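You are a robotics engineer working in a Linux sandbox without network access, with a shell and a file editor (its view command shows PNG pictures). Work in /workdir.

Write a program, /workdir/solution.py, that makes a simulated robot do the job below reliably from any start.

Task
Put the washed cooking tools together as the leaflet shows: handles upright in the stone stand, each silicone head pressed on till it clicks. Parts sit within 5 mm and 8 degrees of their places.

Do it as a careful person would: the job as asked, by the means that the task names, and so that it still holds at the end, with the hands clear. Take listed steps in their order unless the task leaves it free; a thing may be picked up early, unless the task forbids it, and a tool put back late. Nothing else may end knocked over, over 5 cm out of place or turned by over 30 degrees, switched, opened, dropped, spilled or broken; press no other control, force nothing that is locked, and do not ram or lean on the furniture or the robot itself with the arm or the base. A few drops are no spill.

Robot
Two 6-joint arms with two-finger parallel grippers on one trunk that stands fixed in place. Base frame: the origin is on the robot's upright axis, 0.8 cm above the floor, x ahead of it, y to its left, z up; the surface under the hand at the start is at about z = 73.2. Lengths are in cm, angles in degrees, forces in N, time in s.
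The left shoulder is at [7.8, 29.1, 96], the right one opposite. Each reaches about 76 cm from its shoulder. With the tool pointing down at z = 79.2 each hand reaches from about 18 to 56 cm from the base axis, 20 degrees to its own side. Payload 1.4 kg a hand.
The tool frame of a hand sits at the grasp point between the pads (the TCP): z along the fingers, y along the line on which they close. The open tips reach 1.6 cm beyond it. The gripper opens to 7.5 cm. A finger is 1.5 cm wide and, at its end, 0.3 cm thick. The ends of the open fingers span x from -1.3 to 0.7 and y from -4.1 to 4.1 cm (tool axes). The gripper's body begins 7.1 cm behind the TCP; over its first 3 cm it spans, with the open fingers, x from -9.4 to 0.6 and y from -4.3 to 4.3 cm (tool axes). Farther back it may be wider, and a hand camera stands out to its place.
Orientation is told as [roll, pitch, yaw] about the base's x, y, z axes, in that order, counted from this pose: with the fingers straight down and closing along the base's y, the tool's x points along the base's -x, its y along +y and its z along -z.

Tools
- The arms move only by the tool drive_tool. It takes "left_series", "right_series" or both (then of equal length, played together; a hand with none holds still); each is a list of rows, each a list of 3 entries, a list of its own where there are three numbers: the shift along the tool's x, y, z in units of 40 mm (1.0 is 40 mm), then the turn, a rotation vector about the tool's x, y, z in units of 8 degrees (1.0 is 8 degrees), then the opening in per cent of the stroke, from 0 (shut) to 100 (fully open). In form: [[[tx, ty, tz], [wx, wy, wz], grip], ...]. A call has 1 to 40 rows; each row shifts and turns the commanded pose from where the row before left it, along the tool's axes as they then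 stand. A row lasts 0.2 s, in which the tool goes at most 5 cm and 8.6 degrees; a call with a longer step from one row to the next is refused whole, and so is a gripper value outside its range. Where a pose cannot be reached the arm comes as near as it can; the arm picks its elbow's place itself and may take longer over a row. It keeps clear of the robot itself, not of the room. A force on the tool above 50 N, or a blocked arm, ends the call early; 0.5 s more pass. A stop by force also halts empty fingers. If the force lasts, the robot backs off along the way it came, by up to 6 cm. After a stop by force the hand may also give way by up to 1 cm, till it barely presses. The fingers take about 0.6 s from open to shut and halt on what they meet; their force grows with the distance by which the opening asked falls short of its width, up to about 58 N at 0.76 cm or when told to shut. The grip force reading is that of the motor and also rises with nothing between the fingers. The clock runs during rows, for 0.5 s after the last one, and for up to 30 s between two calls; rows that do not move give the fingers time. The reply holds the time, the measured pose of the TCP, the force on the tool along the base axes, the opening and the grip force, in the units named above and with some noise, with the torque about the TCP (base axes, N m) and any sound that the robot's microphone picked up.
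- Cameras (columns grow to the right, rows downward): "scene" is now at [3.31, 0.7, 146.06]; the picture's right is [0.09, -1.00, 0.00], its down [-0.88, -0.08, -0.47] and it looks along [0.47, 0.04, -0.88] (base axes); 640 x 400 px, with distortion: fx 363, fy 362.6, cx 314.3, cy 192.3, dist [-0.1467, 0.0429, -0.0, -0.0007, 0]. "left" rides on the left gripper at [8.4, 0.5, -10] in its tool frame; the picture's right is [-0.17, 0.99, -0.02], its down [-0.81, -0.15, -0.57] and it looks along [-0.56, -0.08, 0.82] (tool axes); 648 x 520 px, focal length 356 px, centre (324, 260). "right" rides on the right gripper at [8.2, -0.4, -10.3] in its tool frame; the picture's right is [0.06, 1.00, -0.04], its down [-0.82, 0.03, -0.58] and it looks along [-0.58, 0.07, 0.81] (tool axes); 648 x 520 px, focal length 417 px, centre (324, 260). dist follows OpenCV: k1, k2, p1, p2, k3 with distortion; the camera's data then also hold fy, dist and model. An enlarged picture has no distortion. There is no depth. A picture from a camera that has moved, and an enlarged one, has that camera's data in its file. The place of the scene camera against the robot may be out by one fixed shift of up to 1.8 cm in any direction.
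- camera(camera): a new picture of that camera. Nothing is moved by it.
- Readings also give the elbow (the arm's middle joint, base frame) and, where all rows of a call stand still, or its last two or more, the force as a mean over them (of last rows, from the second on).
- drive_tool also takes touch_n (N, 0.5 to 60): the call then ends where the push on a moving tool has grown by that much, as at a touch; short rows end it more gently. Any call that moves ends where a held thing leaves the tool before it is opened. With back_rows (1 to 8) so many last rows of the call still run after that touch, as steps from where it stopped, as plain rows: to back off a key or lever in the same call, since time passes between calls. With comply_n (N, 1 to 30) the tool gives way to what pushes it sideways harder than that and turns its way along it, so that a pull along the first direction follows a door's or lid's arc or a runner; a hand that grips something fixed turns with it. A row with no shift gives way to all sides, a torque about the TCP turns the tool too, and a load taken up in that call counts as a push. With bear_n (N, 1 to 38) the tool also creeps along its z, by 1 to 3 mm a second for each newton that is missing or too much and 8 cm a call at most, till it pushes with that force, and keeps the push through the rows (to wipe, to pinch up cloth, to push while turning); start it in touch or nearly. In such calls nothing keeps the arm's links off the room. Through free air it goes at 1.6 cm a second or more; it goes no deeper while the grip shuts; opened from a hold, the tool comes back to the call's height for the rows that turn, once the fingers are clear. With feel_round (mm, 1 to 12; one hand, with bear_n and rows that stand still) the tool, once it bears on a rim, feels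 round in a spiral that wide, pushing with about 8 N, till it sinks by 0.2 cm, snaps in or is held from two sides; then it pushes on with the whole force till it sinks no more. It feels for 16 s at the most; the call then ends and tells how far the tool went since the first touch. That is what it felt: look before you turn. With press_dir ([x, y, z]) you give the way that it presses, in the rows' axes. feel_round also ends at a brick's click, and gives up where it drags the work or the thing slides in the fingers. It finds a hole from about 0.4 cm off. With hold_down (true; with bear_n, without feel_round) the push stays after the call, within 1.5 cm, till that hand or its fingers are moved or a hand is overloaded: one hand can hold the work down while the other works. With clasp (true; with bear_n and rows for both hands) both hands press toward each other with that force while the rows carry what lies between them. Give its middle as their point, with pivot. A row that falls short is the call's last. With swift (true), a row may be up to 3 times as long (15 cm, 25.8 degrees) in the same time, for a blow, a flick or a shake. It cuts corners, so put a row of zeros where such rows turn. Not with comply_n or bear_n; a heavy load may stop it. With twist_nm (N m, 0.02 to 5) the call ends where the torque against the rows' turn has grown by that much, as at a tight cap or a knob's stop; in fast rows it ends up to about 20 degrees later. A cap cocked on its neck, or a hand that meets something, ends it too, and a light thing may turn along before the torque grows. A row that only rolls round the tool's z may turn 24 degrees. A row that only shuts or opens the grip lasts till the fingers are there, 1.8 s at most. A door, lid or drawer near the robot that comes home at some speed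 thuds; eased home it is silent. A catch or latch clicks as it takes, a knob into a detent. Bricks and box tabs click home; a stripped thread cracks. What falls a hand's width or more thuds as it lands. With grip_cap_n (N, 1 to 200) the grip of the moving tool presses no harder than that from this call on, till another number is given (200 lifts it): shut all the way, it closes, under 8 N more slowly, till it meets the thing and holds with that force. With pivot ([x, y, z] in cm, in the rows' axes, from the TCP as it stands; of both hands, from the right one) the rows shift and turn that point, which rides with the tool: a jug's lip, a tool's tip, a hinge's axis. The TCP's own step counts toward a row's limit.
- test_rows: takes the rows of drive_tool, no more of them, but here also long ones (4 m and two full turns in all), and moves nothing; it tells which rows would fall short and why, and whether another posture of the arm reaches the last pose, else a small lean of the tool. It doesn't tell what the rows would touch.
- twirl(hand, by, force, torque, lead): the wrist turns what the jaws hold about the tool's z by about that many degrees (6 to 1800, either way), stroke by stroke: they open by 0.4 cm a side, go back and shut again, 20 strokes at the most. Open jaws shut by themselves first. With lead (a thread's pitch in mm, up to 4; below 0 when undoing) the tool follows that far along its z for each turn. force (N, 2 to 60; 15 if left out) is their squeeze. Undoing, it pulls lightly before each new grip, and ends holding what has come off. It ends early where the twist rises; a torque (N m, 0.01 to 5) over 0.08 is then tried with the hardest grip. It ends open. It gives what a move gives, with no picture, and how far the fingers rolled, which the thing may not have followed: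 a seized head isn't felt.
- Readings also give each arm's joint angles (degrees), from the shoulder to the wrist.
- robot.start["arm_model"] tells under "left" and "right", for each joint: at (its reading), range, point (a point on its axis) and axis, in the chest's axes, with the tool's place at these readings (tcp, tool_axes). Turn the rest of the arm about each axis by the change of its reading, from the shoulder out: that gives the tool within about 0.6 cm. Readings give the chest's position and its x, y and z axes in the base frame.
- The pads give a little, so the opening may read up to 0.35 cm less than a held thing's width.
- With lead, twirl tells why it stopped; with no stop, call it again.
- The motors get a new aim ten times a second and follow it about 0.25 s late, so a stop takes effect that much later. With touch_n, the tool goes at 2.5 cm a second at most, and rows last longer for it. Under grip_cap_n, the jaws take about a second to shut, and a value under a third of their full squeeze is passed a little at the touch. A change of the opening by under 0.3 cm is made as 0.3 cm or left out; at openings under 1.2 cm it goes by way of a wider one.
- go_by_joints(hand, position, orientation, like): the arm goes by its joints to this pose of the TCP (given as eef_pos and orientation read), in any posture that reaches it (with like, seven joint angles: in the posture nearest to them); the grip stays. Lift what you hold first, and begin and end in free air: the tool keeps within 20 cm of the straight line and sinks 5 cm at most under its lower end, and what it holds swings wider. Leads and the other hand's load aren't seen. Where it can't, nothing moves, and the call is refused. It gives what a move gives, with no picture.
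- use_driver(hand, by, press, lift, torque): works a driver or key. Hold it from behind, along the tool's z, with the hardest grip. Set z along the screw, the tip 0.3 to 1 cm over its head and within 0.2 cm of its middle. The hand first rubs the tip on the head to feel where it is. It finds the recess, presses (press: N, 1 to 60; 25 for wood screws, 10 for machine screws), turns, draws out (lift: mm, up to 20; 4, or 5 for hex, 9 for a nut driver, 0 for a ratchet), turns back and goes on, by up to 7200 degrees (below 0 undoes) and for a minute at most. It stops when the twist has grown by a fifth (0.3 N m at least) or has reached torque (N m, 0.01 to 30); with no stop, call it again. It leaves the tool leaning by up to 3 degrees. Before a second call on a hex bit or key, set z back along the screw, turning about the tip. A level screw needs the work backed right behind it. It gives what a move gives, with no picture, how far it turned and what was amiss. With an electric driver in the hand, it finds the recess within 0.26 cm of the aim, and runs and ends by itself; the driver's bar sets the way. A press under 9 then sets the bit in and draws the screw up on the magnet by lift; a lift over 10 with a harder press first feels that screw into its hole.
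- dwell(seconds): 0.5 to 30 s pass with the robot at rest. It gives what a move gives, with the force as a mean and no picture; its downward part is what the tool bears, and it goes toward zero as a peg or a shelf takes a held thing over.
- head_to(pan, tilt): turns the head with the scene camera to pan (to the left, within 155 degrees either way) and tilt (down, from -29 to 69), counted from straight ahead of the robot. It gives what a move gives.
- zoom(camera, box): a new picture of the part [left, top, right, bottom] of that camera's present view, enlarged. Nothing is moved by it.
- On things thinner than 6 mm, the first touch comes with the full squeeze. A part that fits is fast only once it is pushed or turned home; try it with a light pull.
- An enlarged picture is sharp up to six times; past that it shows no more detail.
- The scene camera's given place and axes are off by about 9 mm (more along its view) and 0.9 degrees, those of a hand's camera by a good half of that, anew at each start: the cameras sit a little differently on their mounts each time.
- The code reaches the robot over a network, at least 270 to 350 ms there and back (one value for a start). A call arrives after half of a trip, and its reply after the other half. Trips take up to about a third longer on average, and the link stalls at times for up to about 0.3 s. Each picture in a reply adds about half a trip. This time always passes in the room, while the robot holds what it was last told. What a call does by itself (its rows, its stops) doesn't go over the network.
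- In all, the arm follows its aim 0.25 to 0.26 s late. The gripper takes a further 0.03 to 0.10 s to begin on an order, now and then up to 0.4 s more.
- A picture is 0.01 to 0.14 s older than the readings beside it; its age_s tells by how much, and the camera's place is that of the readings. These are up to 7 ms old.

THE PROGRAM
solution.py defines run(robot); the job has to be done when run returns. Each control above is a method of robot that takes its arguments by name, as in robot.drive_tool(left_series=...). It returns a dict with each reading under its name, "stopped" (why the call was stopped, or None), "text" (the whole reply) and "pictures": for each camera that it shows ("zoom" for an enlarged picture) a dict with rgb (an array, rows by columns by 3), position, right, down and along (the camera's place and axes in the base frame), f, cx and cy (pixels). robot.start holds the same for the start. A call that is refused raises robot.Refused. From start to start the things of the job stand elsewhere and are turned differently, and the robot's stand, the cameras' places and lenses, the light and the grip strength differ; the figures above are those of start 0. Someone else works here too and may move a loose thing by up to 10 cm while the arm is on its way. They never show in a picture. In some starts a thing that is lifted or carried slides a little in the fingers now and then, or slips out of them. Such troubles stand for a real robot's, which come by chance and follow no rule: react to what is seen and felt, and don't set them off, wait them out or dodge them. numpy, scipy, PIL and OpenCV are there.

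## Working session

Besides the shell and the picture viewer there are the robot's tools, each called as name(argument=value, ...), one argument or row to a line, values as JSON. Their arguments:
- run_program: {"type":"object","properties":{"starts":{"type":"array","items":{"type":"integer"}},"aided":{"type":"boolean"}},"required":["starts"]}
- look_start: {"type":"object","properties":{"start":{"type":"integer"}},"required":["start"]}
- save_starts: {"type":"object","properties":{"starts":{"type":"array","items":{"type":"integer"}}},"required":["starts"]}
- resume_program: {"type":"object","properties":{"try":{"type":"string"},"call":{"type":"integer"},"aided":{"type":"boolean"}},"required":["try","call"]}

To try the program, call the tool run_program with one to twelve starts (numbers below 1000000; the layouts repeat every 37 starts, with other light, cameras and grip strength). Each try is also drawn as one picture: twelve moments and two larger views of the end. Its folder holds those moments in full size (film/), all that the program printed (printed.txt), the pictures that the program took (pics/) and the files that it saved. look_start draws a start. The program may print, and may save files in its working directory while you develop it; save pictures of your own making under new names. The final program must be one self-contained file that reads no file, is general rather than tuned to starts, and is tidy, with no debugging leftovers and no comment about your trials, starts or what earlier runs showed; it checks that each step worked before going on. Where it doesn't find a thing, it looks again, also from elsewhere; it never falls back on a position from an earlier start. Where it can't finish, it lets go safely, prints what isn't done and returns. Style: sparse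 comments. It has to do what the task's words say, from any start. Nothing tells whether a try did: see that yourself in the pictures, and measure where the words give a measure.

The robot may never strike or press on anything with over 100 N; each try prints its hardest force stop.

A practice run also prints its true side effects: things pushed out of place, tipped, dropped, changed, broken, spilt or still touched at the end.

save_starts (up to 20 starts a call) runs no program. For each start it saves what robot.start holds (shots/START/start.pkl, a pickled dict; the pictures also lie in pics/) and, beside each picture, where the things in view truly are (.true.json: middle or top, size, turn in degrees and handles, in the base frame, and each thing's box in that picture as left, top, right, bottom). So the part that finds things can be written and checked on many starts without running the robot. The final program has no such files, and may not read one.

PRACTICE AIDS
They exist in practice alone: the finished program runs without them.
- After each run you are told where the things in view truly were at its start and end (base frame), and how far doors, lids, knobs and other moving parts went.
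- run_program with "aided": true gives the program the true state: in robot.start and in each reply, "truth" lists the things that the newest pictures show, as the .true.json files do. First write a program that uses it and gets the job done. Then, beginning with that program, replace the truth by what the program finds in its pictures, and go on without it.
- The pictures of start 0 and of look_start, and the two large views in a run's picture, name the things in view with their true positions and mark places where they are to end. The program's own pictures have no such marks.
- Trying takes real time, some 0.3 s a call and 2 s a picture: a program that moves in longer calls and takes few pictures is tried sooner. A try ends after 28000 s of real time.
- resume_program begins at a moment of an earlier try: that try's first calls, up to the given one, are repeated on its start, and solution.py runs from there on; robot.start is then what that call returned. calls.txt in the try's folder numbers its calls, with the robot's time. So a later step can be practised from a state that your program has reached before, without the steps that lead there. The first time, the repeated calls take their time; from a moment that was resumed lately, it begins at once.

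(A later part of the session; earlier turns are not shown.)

```bash
cd /workdir && cat src/scout.py src/space.py
```

```text
from route import *

# ---- Keeping track of things ----

TILES = [(46, 2), (43, 40), (43, -34)]
XS, YS = range(26, 75, 12), range(-54, 67, 12)


class Scout:
    def __init__(self, rig):
        self.rig, self.world, self.moved = rig, rig.world, []

    def middle(self, name):
        return self.world.place(name)[:3, 3]

    def tour(self, hand, targets, count, floor=13.0):
        """Pictures of some points by a hand's camera, from unlike sides and in unlike postures."""
        world, stops = self.world, []

        def cost(q, lines):
            fresh = np.min([norm(unit(lines) - side).clip(0, 0.8) + 0.02 * norm((q - p) * SWING).clip(0, 55)
                            for p, side in stops] + [np.full(len(q), 2.0)], 0)
            way = norm((q - world.joints[hand]) * SWING)
            return 0.04 * norm(lines) + 3 * (unit(lines)[:, 2] + 0.72).clip(0) + 0.013 * way - fresh

        views = []
        for _ in range(count):
            q = viewpoint(world, hand, targets, 24, cost, floor)
            if q is not None:
                self.rig.travel(hand, q, floor)
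                stops.append((q, unit(targets.mean(0) - self.rig.lens(hand)[:3, 3])))
                views.append(self.rig.look(hand))
        return views

    def glance(self, ahead=0):
        return [view for x, y in TILES for view in self.rig.looks(["scene"], (x + ahead, y, TABLE_GUESS + 2), 20)]

    def overviews(self):
        """Sets of pictures of the whole table: from the head, from the hands, from the head turned another way."""
        for pan, tilt, ahead in ((4, 53, 0), (-4, 48, 12)):
            self.rig.park(floor=13)
            self.rig.turn_head(pan, tilt)
            yield self.glance(ahead)
            for hand, side in SIDE.items():
                self.rig.park(floor=13)
                yield [view for y in (8, 36) for view in self.tour(hand, grid([45 + ahead], [side * y], TABLE_GUESS + 8), 1, 20)]

    def close_ups(self, points, count):
        hand = min(SIDE, key=lambda hand: 20 * bool(self.world.held(hand)) - SIDE[hand] * points[:, 1].mean())
        self.rig.park(OTHER[hand], floor=13)
        return self.tour(hand, points, count)

    def find_stand(self, *at_hand):
        world = self.world
        for views in itertools.chain(at_hand, self.overviews()):
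            if "stand" in world.holder:
                old = world.place("stand")
                places = grid(old[0, 3] + [-6, 6], old[1, 3] + [-6, 6], old[2, 3])
                turns, cm = turn(UP, np.arange(-60, 61, 3)) @ old[:3, :3], [0.8, 0.8, 0.05]
                guesses = distinct(scan(world, views, "stand", turns, places, 8), 8)
            else:
                guesses, cm = [T for view in views for T in stand_guesses(world, view)], 1.5
            if best_fit(world, views, "stand", guesses, cm, [0.05, 0.05, 2], 0.55) and measure(world, views, "stand", 0.55):
                return views
        raise Trouble("the stand is not in sight")

    def find_leaflet(self):
        """Gives a picture that shows the leaflet, if there is one."""
        for side in (0, 20, -20):
            view = self.rig.look("scene", self.middle("stand") + [27, side, 9], 32)
            if view and spot_leaflet(self.world, view) and measure(self.world, [view], "leaflet", 0.45):
                return view
        return None

    def find_parts(self, names):
        world = self.world
        for views in self.overviews():
            for name in names:
                world.forget(name)
            for _, alike in itertools.groupby(names, lambda name: SHAPES[name].colour):
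                spot_parts(world, views, list(alike), XS, YS)
            rough = [name for name in names if name in world.holder]
            while rough:
                group = [name for name in rough if norm(self.middle(name) - self.middle(rough[0])) < 25]
                rough, points = [name for name in rough if name not in group], np.array([self.middle(n) for n in group])
                close = views + self.close_ups(points, 3)
                for name in group:
                    pin_down(world, close, name)
                if "board" not in world.holder and sum(name in HEADS and name in world.holder for name in group) > 1:
                    spot_board(world, close, points.mean(0))
            names = [name for name in names if name not in world.holder]
            if not names:
                return

    def survey(self):
        """Finds everything, learns the arms' errors on the stand, and gives what the leaflet says."""
        world, rig = self.world, self.rig
        for hand in SIDE:
            measure(world, [rig.plain[hand]], hand, 0.5)
        balance_white(world, self.find_stand()[0])
        leaflet = self.find_leaflet() or next(filter(None, (self.find_leaflet() for _ in self.overviews())), None)
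        if not leaflet:
            raise Trouble("the leaflet is not in sight")
        plan = read_leaflet(world, leaflet)
        for hand in SIDE:
            for view in self.tour(hand, apply(world.place("stand"), SHAPES["stand"].holes), 5):
                if measure(world, [view], "stand", 0.55):
                    balance_white(world, view)
            rig.park(hand, floor=13)
        self.find_parts(PARTS)
        return plan

    def catch_up(self):
        """Checks all that is not in a hand, and finds again what is not at its place."""
        world, views = self.world, self.glance() + self.rig.looks(["scene"], self.middle("stand") + 8 * UP, 20)
        if "stand" in self.moved or not self.confirm(views, "stand"):
            views = self.find_stand(views)
        missed = [name for name in PARTS if name in world.lying() and (name in self.moved or not self.confirm(views, name))]
        self.moved = []
        for name in missed:
            if not (world.holder.get(name) and self.confirm(self.close_ups(self.middle(name)[None], 2), name, 1, 0.5)):
                world.forget(name)
        lost = [name for name in PARTS if name not in world.holder]
        if lost:
            self.find_parts(lost)

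    def miss(self, *names):
        self.moved += names
        raise Trouble("not where it was: " + ", ".join(names))

    def loosen(self, name, amount=1.0):
        """Allows for what a thing may have done since it was last seen: slide, rock in its seat or slip in the hand."""
        world = self.world
        if world.holder[name] in SIDE:
            covariance = spread([0.25, 0.02, 0.25], [0.5, 3, 0.5], inv(world.value[name]))
        elif world.holder[name]:
            covariance = spread(0.02, 0.7, shift(foot(world, name)))
        else:
            covariance = spread(0.15, 1.5) if name in PARTS else spread([0.2, 0.2, 0], [0, 0, 0.8])
        world.blur(name, covariance * amount ** 2)
        if world.holder[name] in HANDLES:
            self.loosen(world.holder[name], amount)

    def confirm(self, views, name, amount=0.3, least=0.65):
        """Measures a thing again; false if it should show in the views and does not."""
        for more, needed in ((amount, 0.8), (1.5, 0.75), (4, least)):
            trial = copy.deepcopy(self.world.P)
            self.loosen(name, more)
            fit = fair_fit(self.world, views, name)
            if fit.quality >= needed:
                fit.accept()
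                return True
            self.world.P = trial
            if fit.count < 45:
                return True
        return False

    def review(self, views, point, radius):
        """Checks the things that lie free near a point."""
        world = self.world
        near = [name for name, holder in world.holder.items()
                if not holder and box_gaps(np.append(point, radius)[None], world.boxes([name]))[0] < 0]
        gone = [name for name in near if not self.confirm(views, name, least=0.62)]
        if "board" in gone:
            spot_board(world, views, self.middle("board"))
        if "leaflet" in gone:
            self.find_leaflet()
        if set(gone) - {"board", "leaflet"}:
            self.miss(*gone)

    def watch(self, hand, targets, across, shun=None):
        """Brings a hand's camera to see some points from the side, square to a direction."""
        def cost(q, lines):
            way = norm((q - self.world.joints[hand]) * SWING)
            steep = (-unit(lines)[:, 2] - 0.55).clip(0)
            return 0.035 * norm(lines) + 1.5 * (unit(lines) @ unit(across)) ** 2 + 2.5 * steep + 0.002 * way

        q = viewpoint(self.world, hand, targets, 20, cost, shun=shun)
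        if q is not None:
            self.rig.travel(hand, q)

    def check_hold(self, name, amount=1.0, point=None):
        """Measures a part in the hand with all three cameras, and gives their pictures."""
        world, rig = self.world, self.rig
        hand, point = world.holder[name], self.middle(name) if point is None else point
        views = [rig.look(hand)] + rig.looks(["scene", OTHER[hand]], point, 12)
        if not self.confirm(views, name, amount, 0.7):
            self.search_hand(name)
            raise Trouble(f"{name} has slid in the fingers")
        return views

    def search_hand(self, name):
        world, rig = self.world, self.rig
        hand, held = world.holder[name], world.value[name]
        T, closing = world.place(hand), abs(held[1, :3])
        guesses = [pose(turn(LEFT, angle)) @ held @ shift(UP * slide) for angle in range(-90, 91, 15) for slide in (-1.5, 0, 1.5)]
        rig.park(OTHER[hand])
        for across in (T[:3, 2], T[:3, 0]):
            self.watch(OTHER[hand], np.array([self.middle(name), T[:3, 3] + 2 * T[:3, 2]]), across)
            views = [rig.look(OTHER[hand]), rig.look(hand)] + rig.looks(["scene"], T[:3, 3], 16)
            if self.confirm(views, name, 1, 0.75):
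                return
            if best_fit(world, views, name, guesses, 0.7 - 0.5 * closing, 3 + 5 * closing, 0.55, hand):
                world.put(name, world.value[name], 0.1, 1, hand)
                if self.confirm(views, name):
                    return
                world.put(name, held, 0.1, 2, hand)
from world import *

# ---- Keeping clear ----

TABLE_GUESS = 73.7
MARGIN = 3.0
SWING = np.array([0.9, 0.9, 0.8, 0.55, 0.5, 0.3])
RANDOM = np.random.default_rng(0)


class Trouble(Exception):
    pass


def box_distances(spheres, boxes):
    """Distance from each box to each sphere."""
    back, halves = np.float32(inv(boxes[0])), np.float32(boxes[1])
    centres = np.float32(spheres[..., :3]).reshape(-1, 3).T
    x, y, z = (abs(back[:, i, :3] @ centres + back[:, i, 3:]) - halves[:, i:i + 1] for i in range(3))
    gaps = np.sqrt(x.clip(0) ** 2 + y.clip(0) ** 2 + z.clip(0) ** 2) + np.maximum(np.maximum(x, y), z).clip(None, 0)
    return gaps.reshape(len(halves), *spheres.shape[:-1]) - spheres[..., 3]


def box_gaps(spheres, boxes):
    return box_distances(spheres, boxes).min(0, initial=99)


def sphere_gap(a, b):
    p, q = a[..., :3], b[..., :3]
    squares = dot(p, p)[..., :, None] + dot(q, q)[..., None, :] - 2 * p @ np.swapaxes(q, -1, -2)
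    return (np.sqrt(squares.clip(0)) - a[..., :, None, 3] - b[..., None, :, 3]).min((-1, -2))


def slab(low, high):
    return shift([(np.add(low, high)) / 2]), np.array([np.subtract(high, low) / 2])


def joined(*boxes):
    return tuple(np.concatenate(column) for column in zip(*boxes))


def surroundings(world, ignore=(), floor=0.0):
    """Boxes of the table (raised by floor), the trunk, the edge of the work area and all that lies about."""
    table, middle = (world.table, world.value["stand"][1, 3]) if "stand" in world.holder else (TABLE_GUESS, 0.0)
    return joined(slab((0, -150, 0), (200, 150, table + floor)), slab((-40, -200, 0), (200, min(middle - 68, -55), 200)),
                  slab((-40, -7, 0), (9, 7, 170)), slab((-40, -42, 0), (15.5, 42, 89)),
                  slab((-40, -90, 0), (4, -48, 200)), slab((-40, 48, 0), (4, 90, 200)), slab((-40, -90, 0), (-14, 90, 200)),
                  world.boxes(name for name in world.lying() if name not in ignore))


def laden(world, hand):
    name = world.held(hand)
    load = [carry(world.value[name], SHAPES[name].spheres * world.scale)] if name else []
    return np.vstack(load + [world.gripper(hand)])


class Space:
    """Clearance of one arm from some boxes, from itself and, if asked, from the other arm as it stands."""

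    def __init__(self, world, hand, boxes, on_tool=None, alone=False):
        self.world, self.hand, self.boxes, other = world, hand, boxes, OTHER[hand]
        self.on_tool = laden(world, hand) if on_tool is None else on_tool
        self.other = None if alone else world.spheres(other, world.joints[other], laden(world, other))

    def gaps(self, q):
        """One gap for each obstacle, along the first axis."""
        spheres = self.world.spheres(self.hand, q, self.on_tool)
        gaps = [*box_distances(spheres[..., 2:, :], self.boxes).min(-1),
                sphere_gap(spheres[..., :10, :], spheres[..., len(LINK_RADII):, :])]
        return np.array(gaps if self.other is None else gaps + [sphere_gap(spheres, self.other)])

    def gap(self, q):
        return self.gaps(q).min(0)

    def path(self, goal):
        """Corners of a free way in joint space; it comes near an obstacle only where one of its ends does."""
        ends = np.array([self.world.joints[self.hand], goal])
        tight = self.gaps(ends)
        tight = tight - 0.2 * abs(tight).clip(0.1, 3)

        def passes(a, b, slope):
            line = np.linspace(a, b, int(norm((b - a) * SWING) / 1.2) + 2)
            for q in (line[len(line) // 8::len(line) // 4 + 1], line):
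                away = (norm((q[:, None] - ends) * SWING) - 4).clip(0)
                if (self.gaps(q) < (tight[:, None] + slope * away).min(-1).clip(None, MARGIN)).any():
                    return False
            return True

        for slope in (0.3, 0.12, 0.03):
            test = functools.partial(passes, slope=slope)
            corners = list(ends) if test(*ends) else connect(ends, test)
            if corners:
                return corners
        raise Trouble(f"no free way for the {self.hand} arm")


def connect(ends, passes):
    """Grows two trees toward each other."""
    low = np.maximum(ends.min(0) - [30, 35, 35, 70, 70, 70], LIMITS[:, 0] + 9)
    high = np.minimum(ends.max(0) + [30, 25, 25, 70, 70, 70], LIMITS[:, 1] - 9)
    trees = [[[end]] for end in ends]

    def nearest(tree, q):
        return tree[norm((np.array([branch[-1] for branch in tree]) - q) * SWING).argmin()]

    for n in range(700):
        q = RANDOM.uniform(low, high)
        branch = nearest(trees[n % 2], q)
        q = branch[-1] + (q - branch[-1]) * min(1, RANDOM.uniform(4, 25) / norm((q - branch[-1]) * SWING))
        if passes(branch[-1], q):
            trees[n % 2].append(branch + [q])
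            rest = nearest(trees[1 - n % 2], q)
            if passes(q, rest[-1]):
                return shortened((branch + [q] + rest[::-1])[::1 - 2 * (n % 2)], passes)
    return None


def shortened(corners, passes):
    for _ in range(3):
        fine = [q for a, b in zip(corners, corners[1:]) for q in np.linspace(a, b, 4)[1:]]
        corners = corners[:1]
        while fine:
            n = next((n for n in range(len(fine) - 1, 0, -1) if passes(corners[-1], fine[n])), 0)
            corners, fine = corners + [fine[n]], fine[n + 1:]
        corners.reverse()
    return corners[::-1]


def way_out(world, hand):
    """The end of a short straight move that gets a hand clear, unless it is clear already."""
    T, space = world.place(hand), Space(world, hand, surroundings(world))
    best = space.gap(world.joints[hand]), None
    if best[0] < 2:
        for way in unit([UP, -T[:3, 2], UP - T[:3, 2]]):
            poses = shift(np.outer(np.linspace(0.5, 6, 12), way)) @ T
            joints = world.reach(hand, poses)
            gaps = space.gap(joints)
            if leeway(joints).min() > 1 and (gaps.mean() + 3 * gaps.min()) / 4 > best[0]:
                best = (gaps.mean() + 3 * gaps.min()) / 4, poses[-1]
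    return best[1]


def viewpoint(world, hand, targets, nearest, cost, floor=7.0, shun=None):
    """Joint angles from which the hand's camera sees the targets; cost(joints, lines of sight) chooses among them."""
    n, middle, other = 8000, targets.mean(0), OTHER[hand]
    azimuth, slope = RANDOM.uniform(0, 360, n), RANDOM.uniform(5, 85, n)
    R = turn(UP, azimuth) @ turn(LEFT, 90 + slope) @ turn(UP, RANDOM.uniform(0, 360, n))
    lenses = pose(R @ turn(AHEAD, -17), middle - R[..., 2] * RANDOM.uniform(nearest, 50, (n, 1)))
    q = world.reach(hand, lenses @ inv(world.value[hand, "eye"]))
    usable = leeway(q) > 10
    q, lenses = q[usable], lenses[usable]
    space = Space(world, hand, surroundings(world, floor=floor))
    spheres = world.spheres(other, world.joints[other], world.gripper(other)) if shun is None else shun
    boxes = world.boxes(name for name in world.lying()
                        if name != "board" and box_gaps(np.append(middle, 0)[None], world.boxes([name]))[0] > 1)
    found = []
    for rank, i in enumerate(np.argsort(cost(q, middle - lenses[:, :3, 3]))):
        if space.gap(q[i]) > 3 and sphere_gap(world.spheres(hand, q[i], space.on_tool), spheres) > 6:
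            found.append((hidden(lenses[i, :3, 3], targets, spheres, boxes).mean() + rank / len(q) / 2, i))
            if len(found) >= 60 or min(found)[0] <= rank / len(q) / 2:
                break
    return q[min(found)[1]] if found else None
```

```bash
cd /workdir && cat src/find.py src/kin.py
```

```text
from rig import *

# ---- Finding things ----

FLAT = turn(AHEAD, 90)
# Places on the leaflet's face, in mm from its top left corner.
STEP_ICONS = [(295, 35), (397, 35), (93, 161), (195, 161)]
FINISHED_ROW = [(230, 186), (250, 189), (270, 192), (290, 198)]


def on_level(world, view, pixels, height):
    lens = world.eye(view)[0]
    rays = view.rays(pixels) @ lens[:3, :3].T
    return lens[:3, 3] + rays * (height - lens[2, 3]) / np.minimum(rays[..., 2:], -0.01)


def fair_fit(world, views, name):
    """The fit to all views, or to all but one in which the thing does not stand out."""
    fit = Fit(world, views, name)
    if len(fit.sights) < 3 or min(fit.qualities) > 0.5:
        return fit
    fewer = Fit(world, [view for view in views if view is not fit.sights[np.argmin(fit.qualities)].view], name)
    fewer.quality -= 0.1
    return fewer if min(fewer.qualities) > 0.75 else fit


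def measure(world, views, name, least=0.65, share=0.0):
    fit = fair_fit(world, views, name)
    good = fit.quality >= least and fit.share >= share
    if good:
        fit.accept()
    return good


def crowded(world, name, T):
    """Whether a part at this pose would lie inside another thing."""
    others = world.boxes(other for other in world.holder if other not in (name, "board"))
    return name in PARTS and (box_gaps(carry(T, SHAPES[name].spheres[::3] * world.scale), others) < -0.2).mean() > 0.3


def best_fit(world, views, name, guesses, cm, degrees, least, holder=None):
    """Tries each guess and puts the thing where it fits best, if that is good enough."""
    trial, tried = copy.deepcopy(world), []
    for guess in guesses:
        trial.put(name, guess, cm, degrees, holder)
        fit = Fit(trial, views, name)
        score = fit.quality * ramp(fit.count, -100, 60) - 0.002 * fit.surprise
        if score >= least:
            tried.append((score, guess @ nudge(fit.gain[trial.index[name]] @ fit.d)))
    tried = [(score, T) for score, T in tried if holder or not crowded(world, name, T)]
    if tried:
        world.put(name, max(tried, key=lambda entry: entry[0])[1], cm, degrees, holder)
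    return bool(tried)


def stand_guesses(world, view):
    """Poses at which four dark spots lie evenly in a row on grey."""
    plain = cv2.morphologyEx(view.rgb, cv2.MORPH_CLOSE, np.ones((int(view.f / 22) | 1,) * 2))
    dark = (view.rgb.mean(2) < 0.6 * plain.mean(2)) & (likeness(plain, chroma(plain) / 2, "grey") > 0.5)
    _, _, stats, centres = cv2.connectedComponentsWithStats(np.uint8(dark))
    spots = on_level(world, view, centres[1:][stats[1:, 4] > (view.f / 140) ** 2], TABLE_GUESS + STAND_HEIGHT)
    rows = []
    for a, b in itertools.combinations(spots, 2):
        if 0.82 < norm(a - b) / (3 * PITCH) < 1.18:
            miss = max(norm(spots - a - (b - a) * share).min() for share in (1 / 3, 2 / 3))
            rows.append((miss, pose(turn(UP, np.degrees(np.arctan2(*(b - a)[1::-1])) % 180 - 180), (a + b) / 2)))
    return [T for miss, T in sorted(rows, key=lambda row: row[0])[:8] if miss < 0.8]


def balance_white(world, view):
    top = np.array([[x, y, 0] for x in np.linspace(-13, 13, 14) for y in (-2.4, 2.4)]) * world.scale
    pixels = view.project(apply(inv(world.eye(view)[0]) @ world.place("stand"), top))
    world.cast[view.camera][:] = np.median(chroma(sample(view.rgb, pixels[None])[0]), 0) - [0.02, 0.05]


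def scan(world, views, name, turns, places, reach):
    """Slides a thing's outline, turned in each way, about each place; gives poses, the best first."""
    shape, found = SHAPES[name], []
    size = np.diag([world.size(shape)] * 3 + [1])
    backs = [inv(world.eye(view)[0]) for view in views]
    seen = np.array([apply(back, places) for back in backs])
    room = np.array([(view.size / 2 - abs(view.project(p) - view.size / 2)).min(1) / view.f * p[:, 2].clip(0)
                     for view, p in zip(views, seen)])
    for n, view in enumerate(views):
        mine = np.flatnonzero((room.argmax(0) == n) & (room[n] > 0))
        if not len(mine):
            continue
        maps = EdgeMaps(view, shape.colour, max(1, round(view.f / np.median(seen[n, mine, 2]) * shape.grain)))
        for i, R in itertools.product(mine, turns):
            M = backs[n] @ pose(R, places[i]) @ size
            points, normals = shape.contour(view, M)
            few = thin_out(normals, 48)
            if len(few) > 30:
                scores, shifts = maps.slide(view.project(apply(M, points[few])), normals[few], reach * view.f / M[2, 3])
                square = scores.reshape(-1, round(len(scores) ** 0.5))
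                peaks = np.flatnonzero((square >= cv2.dilate(square, np.ones((9, 9)))) & (square > 0.15))
                peaks = peaks[np.argsort(-scores[peaks])[:4]]
                spots = on_level(world, view, view.project(seen[n, i]) + shifts[peaks], places[i][2])
                found += [(score, pose(R, spot)) for score, spot in zip(scores[peaks], spots)]
    return sorted(found, key=lambda entry: -entry[0])


def grid(xs, ys, height):
    return np.array([[x, y, height] for x in xs for y in ys], float)


def distinct(found, count):
    kept = []
    for _, T in found[:400]:
        if len(kept) < count and all(cm > 1.5 or degrees > 25 for cm, degrees in (apart(T, other) for other in kept)):
            kept.append(T)
    return kept


def spot_leaflet(world, view):
    places = grid((62, 74, 86), range(-30, 31, 15), world.table + SHEET[0, 2])
    found = scan(world, [view], "leaflet", turn(UP, np.arange(-130, -49, 4)), places, 9)
    return best_fit(world, [view], "leaflet", distinct(found, 8), [1.5, 1.5, 0.1], [0.5, 0.1, 4], 0.45)


def read_leaflet(world, view):
    """The heads in the order of the steps 3 to 6, and in their order along the finished stand."""
    corners = view.project(apply(inv(world.eye(view)[0]) @ world.place("leaflet"), SHEET))
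    flatten = cv2.getPerspectiveTransform(np.float32(corners), np.float32((SQUARE[:, :2] + 1) * [210, 141]))
    sheet = cv2.warpPerspective(view.rgb, flatten, (420, 282))
    cast = np.median(chroma(sheet).reshape(-1, 2), 0)
    likes = {name: cv2.blur(likeness(sheet, cast, name) * norm(chroma(sheet) - cast).clip(0, 0.6), (13, 25)) for name in HEADS}
    return [max(itertools.permutations(HEADS), key=lambda order: sum(likes[name][y, x] for name, (x, y) in zip(order, spots)))
            for spots in (STEP_ICONS, FINISHED_ROW)]


def spot_board(world, views, near):
    places = grid(near[0] + [-6, 6], near[1] + [-6, 6], world.table + BOARD_HEIGHT * world.scale)
    found = scan(world, views[:3], "board", turn(UP, np.arange(0, 90, 3)), places, 7)
    if best_fit(world, views, "board", distinct(found, 5), [0.7, 0.7, 0.1], [0.1, 0.1, 3], 0.5):
        measure(world, views, "board", 0.5)


def spot_parts(world, views, names, xs, ys):
    """Rough poses of parts of one kind, from their outlines."""
    shape, yaws = SHAPES[names[0]], turn(UP, np.arange(0, 360, 15))
    if names[0] in HANDLES:
        found = scan(world, views, names[0], turn(UP, np.arange(0, 180, 3)) @ FLAT, grid(xs, ys, world.table + 2), 7)
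    else:
        lying = np.concatenate([yaws @ FLAT, yaws @ FLAT @ turn(UP, 90)])
        found = scan(world, views, names[0], lying, grid(xs, ys, world.table + 1.6), 7)
        found += scan(world, views, names[0], yaws[:12], grid(xs, ys, world.table + 1 + shape.length / 2), 7)
    for name in names:
        free = [entry for entry in sorted(found, key=lambda entry: -entry[0])[:600] if not crowded(world, name, entry[1])]
        guesses = [T @ pose(turn(LEFT, flip)) for T in distinct(free, 14) for flip in (0, 180)[:1 + (T[2, 2] < 0.5)]]
        best_fit(world, views, name, guesses, 0.5, [4, 4, 10], 0.45)


def pin_down(world, views, name):
    """Refines a rough pose from several sides, trying each end and each face up, level first and then aslant."""
    T = world.place(name)
    if T[2, 2] > 0.7:
        upright = pose(turn(UP, np.degrees(np.arctan2(T[1, 0], T[0, 0]))), T[:3, 3])
        rounds, degrees = [upright @ pose(turn(UP, np.arange(0, 180, 30)))], [1.5, 1.5, 12]
    else:
        level = pose(turn(UP, np.degrees(np.arctan2(T[0, 2], -T[1, 2]))) @ FLAT, T[:3, 3])
        rolls, degrees = ((0, 90), [4, 3, 2]) if name in HANDLES else (range(0, 180, 30), [7, 6, 12])
        rounds = [[level @ pose(turn(AHEAD, slant) @ turn(LEFT, flip) @ turn(UP, roll), LEFT * abs(slant) / 12)
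                   for slant in slants for flip in (0, 180) for roll in rolls] for slants in ((0,), (-40, -17, 17, 40))]
    if not any(best_fit(world, views, name, guesses, 0.8, degrees, 0.4) and measure(world, views, name, 0.65, 0.45)
               for guesses in rounds):
        world.forget(name)
import contextlib
import copy
import functools
import itertools
import re

import cv2
import numpy as np
from scipy.linalg import block_diag
from scipy.spatial.transform import Rotation

# ---- Geometry and the arms' kinematics (cm, degrees) ----

SIDE = {"left": 1.0, "right": -1.0}
OTHER = {"left": "right", "right": "left"}
AHEAD, LEFT, UP = np.eye(3)
DOWN = np.diag([-1.0, 1.0, -1.0])
LIMITS = np.array([[-148, 173], [-88, 118], [14, 175], [-88, 88], [2, 178], [-118, 118]], float)
STIFFNESS = np.array([6.0, 6.0, 6.0, 0.21, 0.21, 0.21])
STROKE = 7.5


def norm(v):
    return np.linalg.norm(v, axis=-1)


def unit(v):
    return np.asarray(v, float) / np.maximum(norm(v), 1e-9)[..., None]


def dot(a, b):
    return (a * b).sum(-1)


def turn(axis, degrees):
    return Rotation.from_rotvec(unit(axis) * np.radians(degrees)[..., None]).as_matrix()


def rotvec(R):
    return Rotation.from_matrix(R[..., :3, :3]).as_rotvec()


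def pose(R=np.eye(3), p=(0, 0, 0)):
    T = np.zeros(np.broadcast_shapes(np.shape(R)[:-2], np.shape(p)[:-1]) + (4, 4))
    T[..., :3, :3], T[..., :3, 3], T[..., 3, 3] = R, p, 1.0
    return T


def shift(p):
    return pose(p=p)


def nudge(d):
    return pose(Rotation.from_rotvec(d[3:6]).as_matrix(), d[:3])


def inv(T):
    return np.linalg.inv(T)


def apply(T, points):
    origin = T[:3, 3] if T.ndim == 2 else T[..., None, :3, 3]
    return np.asarray(points, float) @ np.swapaxes(T[..., :3, :3], -1, -2) + origin


def adjoint(T):
    R = T[:3, :3]
    return np.block([[R, np.cross(T[:3, 3], R.T).T], [np.zeros((3, 3)), R]])


def apart(A, B):
    """Distance and angle between two poses."""
    D = inv(A) @ B
    return norm(D[..., :3, 3]), np.degrees(norm(rotvec(D)))


def between(A, B, shares):
    D, shares = inv(A) @ B, np.asarray(shares)[:, None]
    return A @ pose(Rotation.from_rotvec(rotvec(D) * shares).as_matrix(), D[:3, 3] * shares)


def spread(cm, degrees, frame=np.eye(4)):
    """Covariance of a pose, from deviations along and about the axes of a frame given relative to it."""
    A = adjoint(frame) * np.r_[np.ones(3) * cm, np.ones(3) * np.radians(degrees)]
    return A @ A.T


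def links(hand, q):
    """Points along the arm (foot, shoulder, elbow, bend, wrist, ball, motor), the joint axes and the tool pose."""
    s, a = SIDE[hand], np.moveaxis(np.radians(q), -1, 0)[..., None]
    out = np.cos(a[0]) * AHEAD - s * np.sin(a[0]) * LEFT
    side = np.cos(a[0]) * LEFT + s * np.sin(a[0]) * AHEAD

    def leaning(angle):
        return np.sin(angle) * out + np.cos(angle) * UP

    foot = np.array([6.0, 30.0 * s, 96.0]) + 0 * out
    shoulder = foot + 2.0 * out
    elbow = shoulder + 26.4 * leaning(a[1])
    bend = elbow + 6.0 * leaning(a[1] + a[2] - np.pi / 2)
    wrist = bend + 24.5 * leaning(a[1] + a[2])
    d, u = leaning(a[1] + a[2] + a[3]), leaning(a[1] + a[2] + a[3] - np.pi / 2)
    ball = wrist + 7.4 * d
    c, r = s * (a[4] - np.pi / 2), -s * a[5]
    z, y = np.cos(c) * d + np.sin(c) * side, np.cos(c) * side - np.sin(c) * d
    x, y = np.sin(r) * y - np.cos(r) * u, np.sin(r) * u + np.cos(r) * y
    return (np.stack([foot, shoulder, elbow, bend, wrist, ball, ball + 6.0 * u], -2),
            np.stack([0 * out - s * UP, side, side, side, s * u, -s * z], -2),
            pose(np.stack([x, y, z], -1), ball + 16.63 * z + 4.4 * x))


def fk(hand, q):
    return links(hand, q)[2]


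def leeway(q):
    return np.minimum(q - LIMITS[:, 0], LIMITS[:, 1] - q).min(-1)


def ik(hand, T):
    """Joint angles for tool poses; out of reach, they lie beyond the limits."""
    s, x, z = SIDE[hand], T[..., :3, 0], T[..., :3, 2]
    ball = T[..., :3, 3] - 16.63 * z - 4.4 * x - np.array([6.0, 30.0 * s, 96.0])
    out = unit(ball * [1, 1, 0])
    side = np.cross(UP, out)
    c, b = np.arcsin(np.clip(dot(z, side), -1, 1)), np.arctan2(-z[..., 2], dot(z, out))
    u = np.sin(b)[..., None] * out + np.cos(b)[..., None] * UP
    r = np.arctan2(dot(x, np.cross(u, z)), -dot(x, u))
    far, high, fore = dot(ball, out) - 2.0 - 7.4 * np.cos(b), ball[..., 2] + 7.4 * np.sin(b), np.hypot(24.5, 6.0)
    bend = np.arccos(np.clip((far ** 2 + high ** 2 - 26.4 ** 2 - fore ** 2) / (2 * 26.4 * fore), -1, 1))
    q2 = np.arctan2(far, high) - np.arctan2(fore * np.sin(bend), 26.4 + fore * np.cos(bend))
    q1, q3 = -s * np.arctan2(out[..., 1], out[..., 0]), bend + np.arctan2(6.0, 24.5)
    return np.degrees(np.stack([q1, q2, q3, b - q2 - q3 + np.pi / 2, np.pi / 2 + s * c, -s * r], -1))


def jacobian(hand, q, point=(0, 0, 0)):
    """Shift (cm) and turn (rad) of a point that rides on the tool, for a degree of each joint."""
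    points, axes, _ = links(hand, q)
    return np.radians(np.hstack([np.cross(axes, point - points[[0, 1, 2, 4, 5, 5]]), axes])).T


def weight_torques(hand, q):
    points, axes, T = links(hand, q)
    centres = np.array([(points[1] + points[2]) / 2, (points[3] + points[4]) / 2, points[5], points[5] + 6 * T[:3, 2]])
    carried = np.array([[1, 1, 1, 1], [1, 1, 1, 1], [0, 1, 1, 1], [0, 0, 1, 1], [0, 0, 0, 1], [0, 0, 0, 1]])
    weights = carried * [0.144, 0.096, 0.046, 0.098]
    levers = weights @ centres - weights.sum(1)[:, None] * points[[0, 1, 2, 4, 5, 5]]
    return dot(axes, np.cross(UP, levers))


def lead(hand, q, point):
    """How far the aims of the soft joints must be ahead for each newton that a point of the tool pushes down."""
    return -np.degrees(jacobian(hand, q, apply(fk(hand, q), point))[2]) / 100 / STIFFNESS


def read_pose(reply, hand):
    R = Rotation.from_euler("xyz", reply[hand + "_orientation"], degrees=True).as_matrix()
    return pose(R @ DOWN, reply[hand + "_eef_pos"])
```

```bash
cd /workdir && ls runs | tail -12; ls runs/$(ls runs | tail -1); cat dev/tr.sh dev/snap.sh; cat dev/wrap.py
```

```text
021_start19
021_start38
021_start39
021_start40
022_start15
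022_start19
022_start40
022_start41
022_start42
022_start43
022_start44
022_start45
calls.txt
film
film.png
fits
log.pkl
pics
printed.txt
solution.py
trace.txt
#!/bin/bash
# tr.sh run from to [grep -v pattern]
awk -v a=$2 -v b=$3 '($1>=a && $1<=b)' /workdir/runs/$1/trace.txt | grep -v "${4:-zzzz}" | sed "s/{'stops so far[^}]*}//; s/  */ /g" | cut -c1-${W:-130}
#!/bin/bash
# freeze src+dev for the next run, so that edits do not disturb it and replays stay possible
d=/workdir/old/v$1; rm -rf $d; mkdir -p $d; cp /workdir/src/*.py $d/
for f in wrap harness dbg mock1 mont; do sed "s#'/workdir/src','/workdir/dev'#'$d'#" /workdir/dev/$f.py > $d/$f.py; done
printf "import sys;sys.path[:0]=['$d']\nimport wrap\ndef run(robot): wrap.go(robot,pics=True)\n" > /workdir/solution.py
"""Dev wrapper: logs every call, traces the job, draws the fits."""
import sys,time,traceback,os
sys.path[:0]=['/workdir/src','/workdir/dev']
import numpy as np,cv2
import job,find,world as W,rig as RG
from job import *
from harness import Logged,End
from dbg import draw,mont
from mock1 import desc
def go(robot,out='.',replay=None,upto=None,pics=False):
    R=Logged(robot,replay,upto);f=open(out+'/trace.txt','w');J=job.Job(R);w=J.world;t0=time.time()
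    def log(*a): print('%4d %5.0f'%(R.n,R.time),*a,file=f,flush=True)
    F0=Fit.__init__;A0=Fit.accept
    def init(fit,world,views,name,*a):
        F0(fit,world,views,name,*a)
        if world is not w: return
        log('   fit',name,' '.join('%s%d:%.2f'%(s.view.camera[0],len(s.points),q) for s,q in zip(fit.sights,fit.qualities)),'S%.0f'%fit.surprise)
        if pics and fit.sights:
            os.makedirs(out+'/fits',exist_ok=True);cv2.imwrite(out+'/fits/%04d_%s.jpg'%(R.n,name.replace(' ','')),mont([draw(v,fit.sights,'%d %s'%(R.n,v.camera)) for v in views],min(3,len(views)),560))
    def init2(fit,world,views,name,*a): fit.name=name;init(fit,world,views,name,*a)
    def accept(fit):
        A0(fit)
        if fit.world is w and w.holder.get(fit.name) not in (None,*SIDE):
            h=fit.name if fit.name in HANDLES else w.holder[fit.name];log('   LEAN',h,np.degrees(w.value[h][:2,2]).round(1),'z %.2f'%J.offset(h)[2])
        if fit.world is w and fit.name in ('stand','board'): log('   AT',fit.name,w.value[fit.name][:3,3],'%.1f'%np.degrees(np.arctan2(*w.value[fit.name][1::-1,0])))
    Fit.__init__=init2;Fit.accept=accept
    T0=Trouble.__init__
    Trouble.__init__=lambda s,m:(T0(s,m),log('TROUBLE',m))[0]
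    def traced(cls,n):
        g=getattr(cls,n)
        def h(s,*a,**k):
            if n=='take':
                log('TAKE',a[0],a[1],desc(w,a[1],a[2]));r=g(s,*a,**k);log('GRIP width %.2f read %.2f force %.0f'%(a[2].width,w.opening[a[0]],s.rig.reply[a[0]+'_gripper_force']));return r
            if n=='check_hold':
                r=g(s,*a,**k);D=w.value[a[0]]@J.grasp.pose;log('  HOLD',D[:3,3],np.degrees(rotvec(D)).round(1));return r
            log(n.upper(),*[x for x in a if isinstance(x,(str,list,tuple))]);return g(s,*a,**k)
        setattr(cls,n,h)
    for n in ('pick','take','pass_on','enter','put_down','press','let_go','stand_up','grip_again','withdraw','survey','find_parts','find_stand','search_hand','watch','check_hold','catch_up'):
        traced(job.Job if hasattr(job.Job,n) else Scout,n)
    d0=RG.Rig.drive;known=set(R.start)
    def drive(s,hand,joints,**o):
        gp=Space(w,hand,surroundings(w)).gap(np.array(joints)) if len(joints)>9 and 'stand' in w.holder else None
        try: return d0(s,hand,joints,**o)
        finally:
            r=s.reply;ex={k:v for k,v in r.items() if k not in known and 'allow a turn' not in k and k!='truth' and 'mean' not in k}
            log('      .',hand[0],len(joints),np.round(r[hand+'_eef_pos'],1),'lag',s.aim[hand]-w.joints[hand],'F',r[hand+'_contact_force'],'g',r[hand+'_gripper_width'],'' if gp is None else 'GAP %.1f %.1f@%d %.1f'%(gp[0],gp.min(),gp.argmin(),gp[-1]),ex or '',r['stopped'] or '')
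    RG.Rig.drive=drive
    if 'truth' in R.start:
        g=np.random.default_rng(int(abs(R.start['left_eef_pos'][0])*100+abs(R.start['right_eef_pos'][1])*1e4));drops=[0];lean=[0]
        def faulty(s,hand,joints,**o):
            n=w.held(hand)
            if n and sys._getframe(2).f_code.co_name=='travel' and len(joints)>6 and drops[0]<(2 if n in HANDLES else 5) and g.random()<.3:
                drops[0]+=1;drive(s,hand,joints[:g.integers(2,len(joints))],**o);log('INJECT drop',n,w.place(n)[:3,3]);print('drop',n,w.place(n)[:3,3].round())
                s.fingers(hand,min(7.5,w.opening[hand]+3.5));s.fingers(hand,s.grip[hand]);s.fingers(hand,0);raise Trouble('dropped')
            return drive(s,hand,joints,**o)
        RG.Rig.drive=faulty;su=job.Job.stand_up
        def stand_up(s,name):
            su(s,name)
            if name in HEADS and not lean[0] and g.random()<.4:
                lean[0]=1;h=w.holder[name];log('INJECT lean',name);print('lean',name);butt=apply(w.place('stand'),(SHAPES['stand'].holes[s.hole[name]]-UP*HOLE_DEPTH)*w.scale)
                s.rig.glide(h,nudge(np.r_[butt,w.place('stand')[:3,0]*g.choice([-.065,.065])])@shift(-butt)@w.place(h))
        job.Job.stand_up=stand_up
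    def note(s,name):
        D=inv(s.seat(name))@w.place(name);D=D@pose(turn(UP,180*(D[0,0]<0)));log('  MISS',name,s.offset(name),np.degrees(rotvec(D)).round(1),'doubt %.3f'%norm(w.doubt(name,s.base(name),apply(w.place(name),foot(w,name)))))
    job.Job.note=note
    try: J.work();J.finish()
    except End as e: log('END',e)
    except Exception: log(traceback.format_exc());print(traceback.format_exc()[-300:])
    print('calls',R.n,'pics',R.pics,'robot',R.time,'real',round(time.time()-t0),'cpu',round(time.process_time()))
    return J
if __name__=='__main__':
    d=sys.argv[1];os.makedirs('/workdir/view/rp',exist_ok=True);os.system('rm -rf /workdir/view/rp/fits')
    J=go(None,'/workdir/view/rp',f'/workdir/runs/{d}/log.pkl',int(sys.argv[2]) if len(sys.argv)>2 else None,True)
```

```bash
cd /workdir && cat src/world.py | sed -n 1,140p
```

```text
from view import *

# ---- What is known: one Kalman filter over the robot's errors and the things' poses ----

SLACK = np.diag([0.1, 0.1, 0.1, 0.25, 0.25, 0.25]) ** 2
LINK_SHARES = np.vstack([np.linspace(np.eye(7)[a], np.eye(7)[b], n) for a, b, n in ((1, 2, 5), (3, 4, 7), (5, 6, 3))])
LINK_RADII = np.array([5, 4.5, 4.5, 4.5, 5.5, 5, 4.2, 3.8, 3.8, 3.8, 3.8, 4.4, 3.6, 3.6, 3.6])[:, None]


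class World:
    def __init__(self, start):
        self.value, self.index, self.P = {}, {}, np.zeros((0, 0))
        self.holder, self.joints, self.opening, self.gripped = {}, {}, {}, {}
        self.cast = {camera: np.zeros(2) for camera in ("scene", *SIDE)}
        self.assume("scale", np.ones(1), np.diag([0.05]) ** 2)
        self.assume("scene", np.eye(4), spread([1.2, 1.2, 1.8], 0.8))
        for hand in SIDE:
            mount = inv(read_pose(start, hand)) @ camera_pose(start["pictures"][hand])
            self.assume((hand, "eye"), mount, spread(0.4, 0.35))
            self.assume((hand, "offset"), np.zeros(6), np.diag([0.7, 0.7, 0.7, 2.3, 2.3, 2.8]) ** 2)
            self.assume((hand, "base"), np.zeros(3), np.eye(3))
            self.assume((hand, "sag"), np.array([0.035, 0.08]), np.diag([0.04, 0.25]) ** 2)
            self.assume((hand, "slack"), np.zeros(6), SLACK)
            self.joints[hand], self.opening[hand] = ik(hand, read_pose(start, hand)), start[hand + "_gripper_width"]

    def assume(self, key, value, covariance):
        if key not in self.index:
            self.index[key] = slice(len(self.P), len(self.P) + len(covariance))
            self.P = block_diag(self.P, covariance)
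        at = self.index[key]
        self.value[key], self.P[at], self.P[:, at] = value, 0.0, 0.0
        self.P[at, at] = covariance

    def put(self, name, T, cm, degrees, holder=None, pivot=np.eye(4)):
        """Takes a thing to be at a pose on its holder, give or take so much along and about the pivot's axes."""
        self.holder[name] = holder
        self.assume(name, T, spread(cm, degrees, pivot))

    def blur(self, key, covariance):
        self.P[self.index[key], self.index[key]] += covariance

    def read(self, reply):
        for hand in SIDE:
            q, at = ik(hand, read_pose(reply, hand)), self.index[hand, "slack"]
            kept = np.exp(-norm(q - self.joints[hand]) / 60)
            self.value[hand, "slack"] = self.value[hand, "slack"] * kept
            self.P[at] *= kept
            self.P[:, at] *= kept
            self.blur((hand, "slack"), SLACK * (1 - kept ** 2))
            self.joints[hand], self.opening[hand] = q, reply[hand + "_gripper_width"]

    @property
    def scale(self):
        return self.value["scale"][0]

    @property
    def table(self):
        return self.value["stand"][2, 3] - STAND_HEIGHT * self.scale

    def size(self, shape):
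        return self.scale if shape.scaled else 1.0

    def shape(self, name, view):
        """What a hand or thing looks like in a view: silicone gives in the grip."""
        if name in SIDE:
            return Fingers(view.opening[name])
        shape, hand = copy.copy(SHAPES[name]), self.holder[name]
        if name in HEADS and hand in SIDE:
            squash = np.clip(1 - (view.opening[hand] + 0.13) / (0.97 * self.gripped[hand]), 0, 1 / 3)
            shape.vertices = shape.vertices * (1 - squash * self.value[name][1, :3] ** 2)
        return shape

    def joint_error(self, hand, q, fresh=True):
        """True less read joint angles, and how they depend on the state."""
        terms = {"offset": np.eye(6), "slack": np.eye(6) * fresh,
                 "sag": weight_torques(hand, q)[:, None] * np.repeat(np.eye(2), 3, 0)}
        J = np.zeros((6, len(self.P)))
        for key, term in terms.items():
            J[:, self.index[hand, key]] = term
        return sum(term @ self.value[hand, key] for key, term in terms.items()), J

    def frame(self, name, view=None):
        """Pose of a hand or thing, and how it depends on the state."""
        if name in SIDE:
            q = (view or self).joints[name]
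            error, J = self.joint_error(name, q, norm(q - self.joints[name]) < 2)
            J = jacobian(name, q + error, -self.value[name, "base"]) @ J
            J[:3, self.index[name, "base"]] = np.eye(3)
            return shift(self.value[name, "base"]) @ fk(name, q + error), J
        if name is None:
            return np.eye(4), np.zeros((6, len(self.P)))
        return self.mounted(name, *self.frame(self.holder[name], view))

    def mounted(self, key, T, J):
        J[:, self.index[key]] = adjoint(T @ self.value[key])
        return T @ self.value[key], J

    def eye(self, view):
        if view.camera in SIDE:
            return self.mounted((view.camera, "eye"), *self.frame(view.camera, view))
        return self.mounted("scene", view.nominal, np.zeros((6, len(self.P))))

    def place(self, name):
        return self.frame(name)[0]

    def doubt(self, name, other, point):
        """The level direction in which a point is least sure between two things, as long as the deviation."""
        J = (adjoint(shift(-point)) @ (self.frame(name)[1] - self.frame(other)[1]))[:2]
        variances, directions = np.linalg.eigh(J @ self.P @ J.T)
        return np.append(directions[:, 1], 0) * np.sqrt(variances[1])

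    def hand_to(self, name, holder):
        """From now on the thing moves with that hand or thing, or with none."""
        (T, J), (base, base_J), at = self.frame(name), self.frame(holder), self.index[name]
        F = np.eye(len(self.P))
        F[at] = adjoint(inv(T)) @ (J - base_J)
        self.value[name], self.holder[name], self.P = inv(base) @ T, holder, F @ self.P @ F.T

    def forget(self, name):
        for rider in [thing for thing, holder in self.holder.items() if holder == name]:
            self.forget(rider)
        self.holder.pop(name, None)

    def lying(self):
        return [name for name, holder in self.holder.items() if holder not in SIDE]

    def held(self, hand):
        return next((name for name, holder in self.holder.items() if holder == hand), None)

    def correct(self, step):
        for key, at in self.index.items():
            if self.value[key].ndim == 1:
                self.value[key] = self.value[key] + step[at]
                continue
            self.value[key], A = self.value[key] @ nudge(step[at]), adjoint(inv(nudge(step[at])))
            self.P[at] = A @ self.P[at]
            self.P[:, at] = self.P[:, at] @ A.T

    def gripper(self, hand, opening=None):
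        return gripper_spheres(self.opening[hand] if opening is None else opening, self.value[hand, "eye"][:3, 3])
```

```bash
cd /workdir && cat runs/022_start44/printed.txt; grep -n "TROUBLE\|INJECT" runs/022_start44/trace.txt | tail -20
```

```text
drop handle 3 [42.  3. 87.]
Setback: dropped
drop handle 4 [48. 17. 84.]
Setback: dropped
lean pink
drop green [ 43. -20.  91.]
Setback: dropped
Setback: stopped in row 2 (right hand): the held thing left the tool
Setback: not where it was: green
Setback: green is not in sight
Setback: the right arm falls short
Setback: the right arm falls short
Setback: the right arm falls short
Setback: the right arm falls short
Setback: the right arm falls short
Setback: the right arm falls short
Not fitted: green, yellow, blue
calls 728 pics 319 robot 1192.5 real 1392 cpu 165
87:  69   145 INJECT drop handle 3 [42.05  3.3  87.46]
91:  72   149 TROUBLE dropped
410: 336   549 INJECT drop handle 4 [47.63 16.94 84.49]
414: 339   553 TROUBLE dropped
621: 492   758 INJECT lean pink
667: 520   799 INJECT drop green [ 43.2  -20.41  91.02]
671: 523   804 TROUBLE dropped
730: 561   864 TROUBLE stopped in row 2 (right hand): the held thing left the tool
767: 568   872 TROUBLE not where it was: green
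806: 621   990 TROUBLE green is not in sight
853: 662  1074 TROUBLE go_by_joints was refused: it found no way there; nothing moved
854: 662  1074 TROUBLE the right arm falls short
884: 674  1094 TROUBLE go_by_joints was refused: it found no way there; nothing moved
885: 674  1094 TROUBLE the right arm falls short
917: 688  1119 TROUBLE the right arm falls short
947: 700  1139 TROUBLE go_by_joints was refused: it found no way there; nothing moved
948: 700  1139 TROUBLE the right arm falls short
979: 713  1163 TROUBLE the right arm falls short
1009: 726  1185 TROUBLE go_by_joints was refused: it found no way there; nothing moved
1010: 726  1185 TROUBLE the right arm falls short
```

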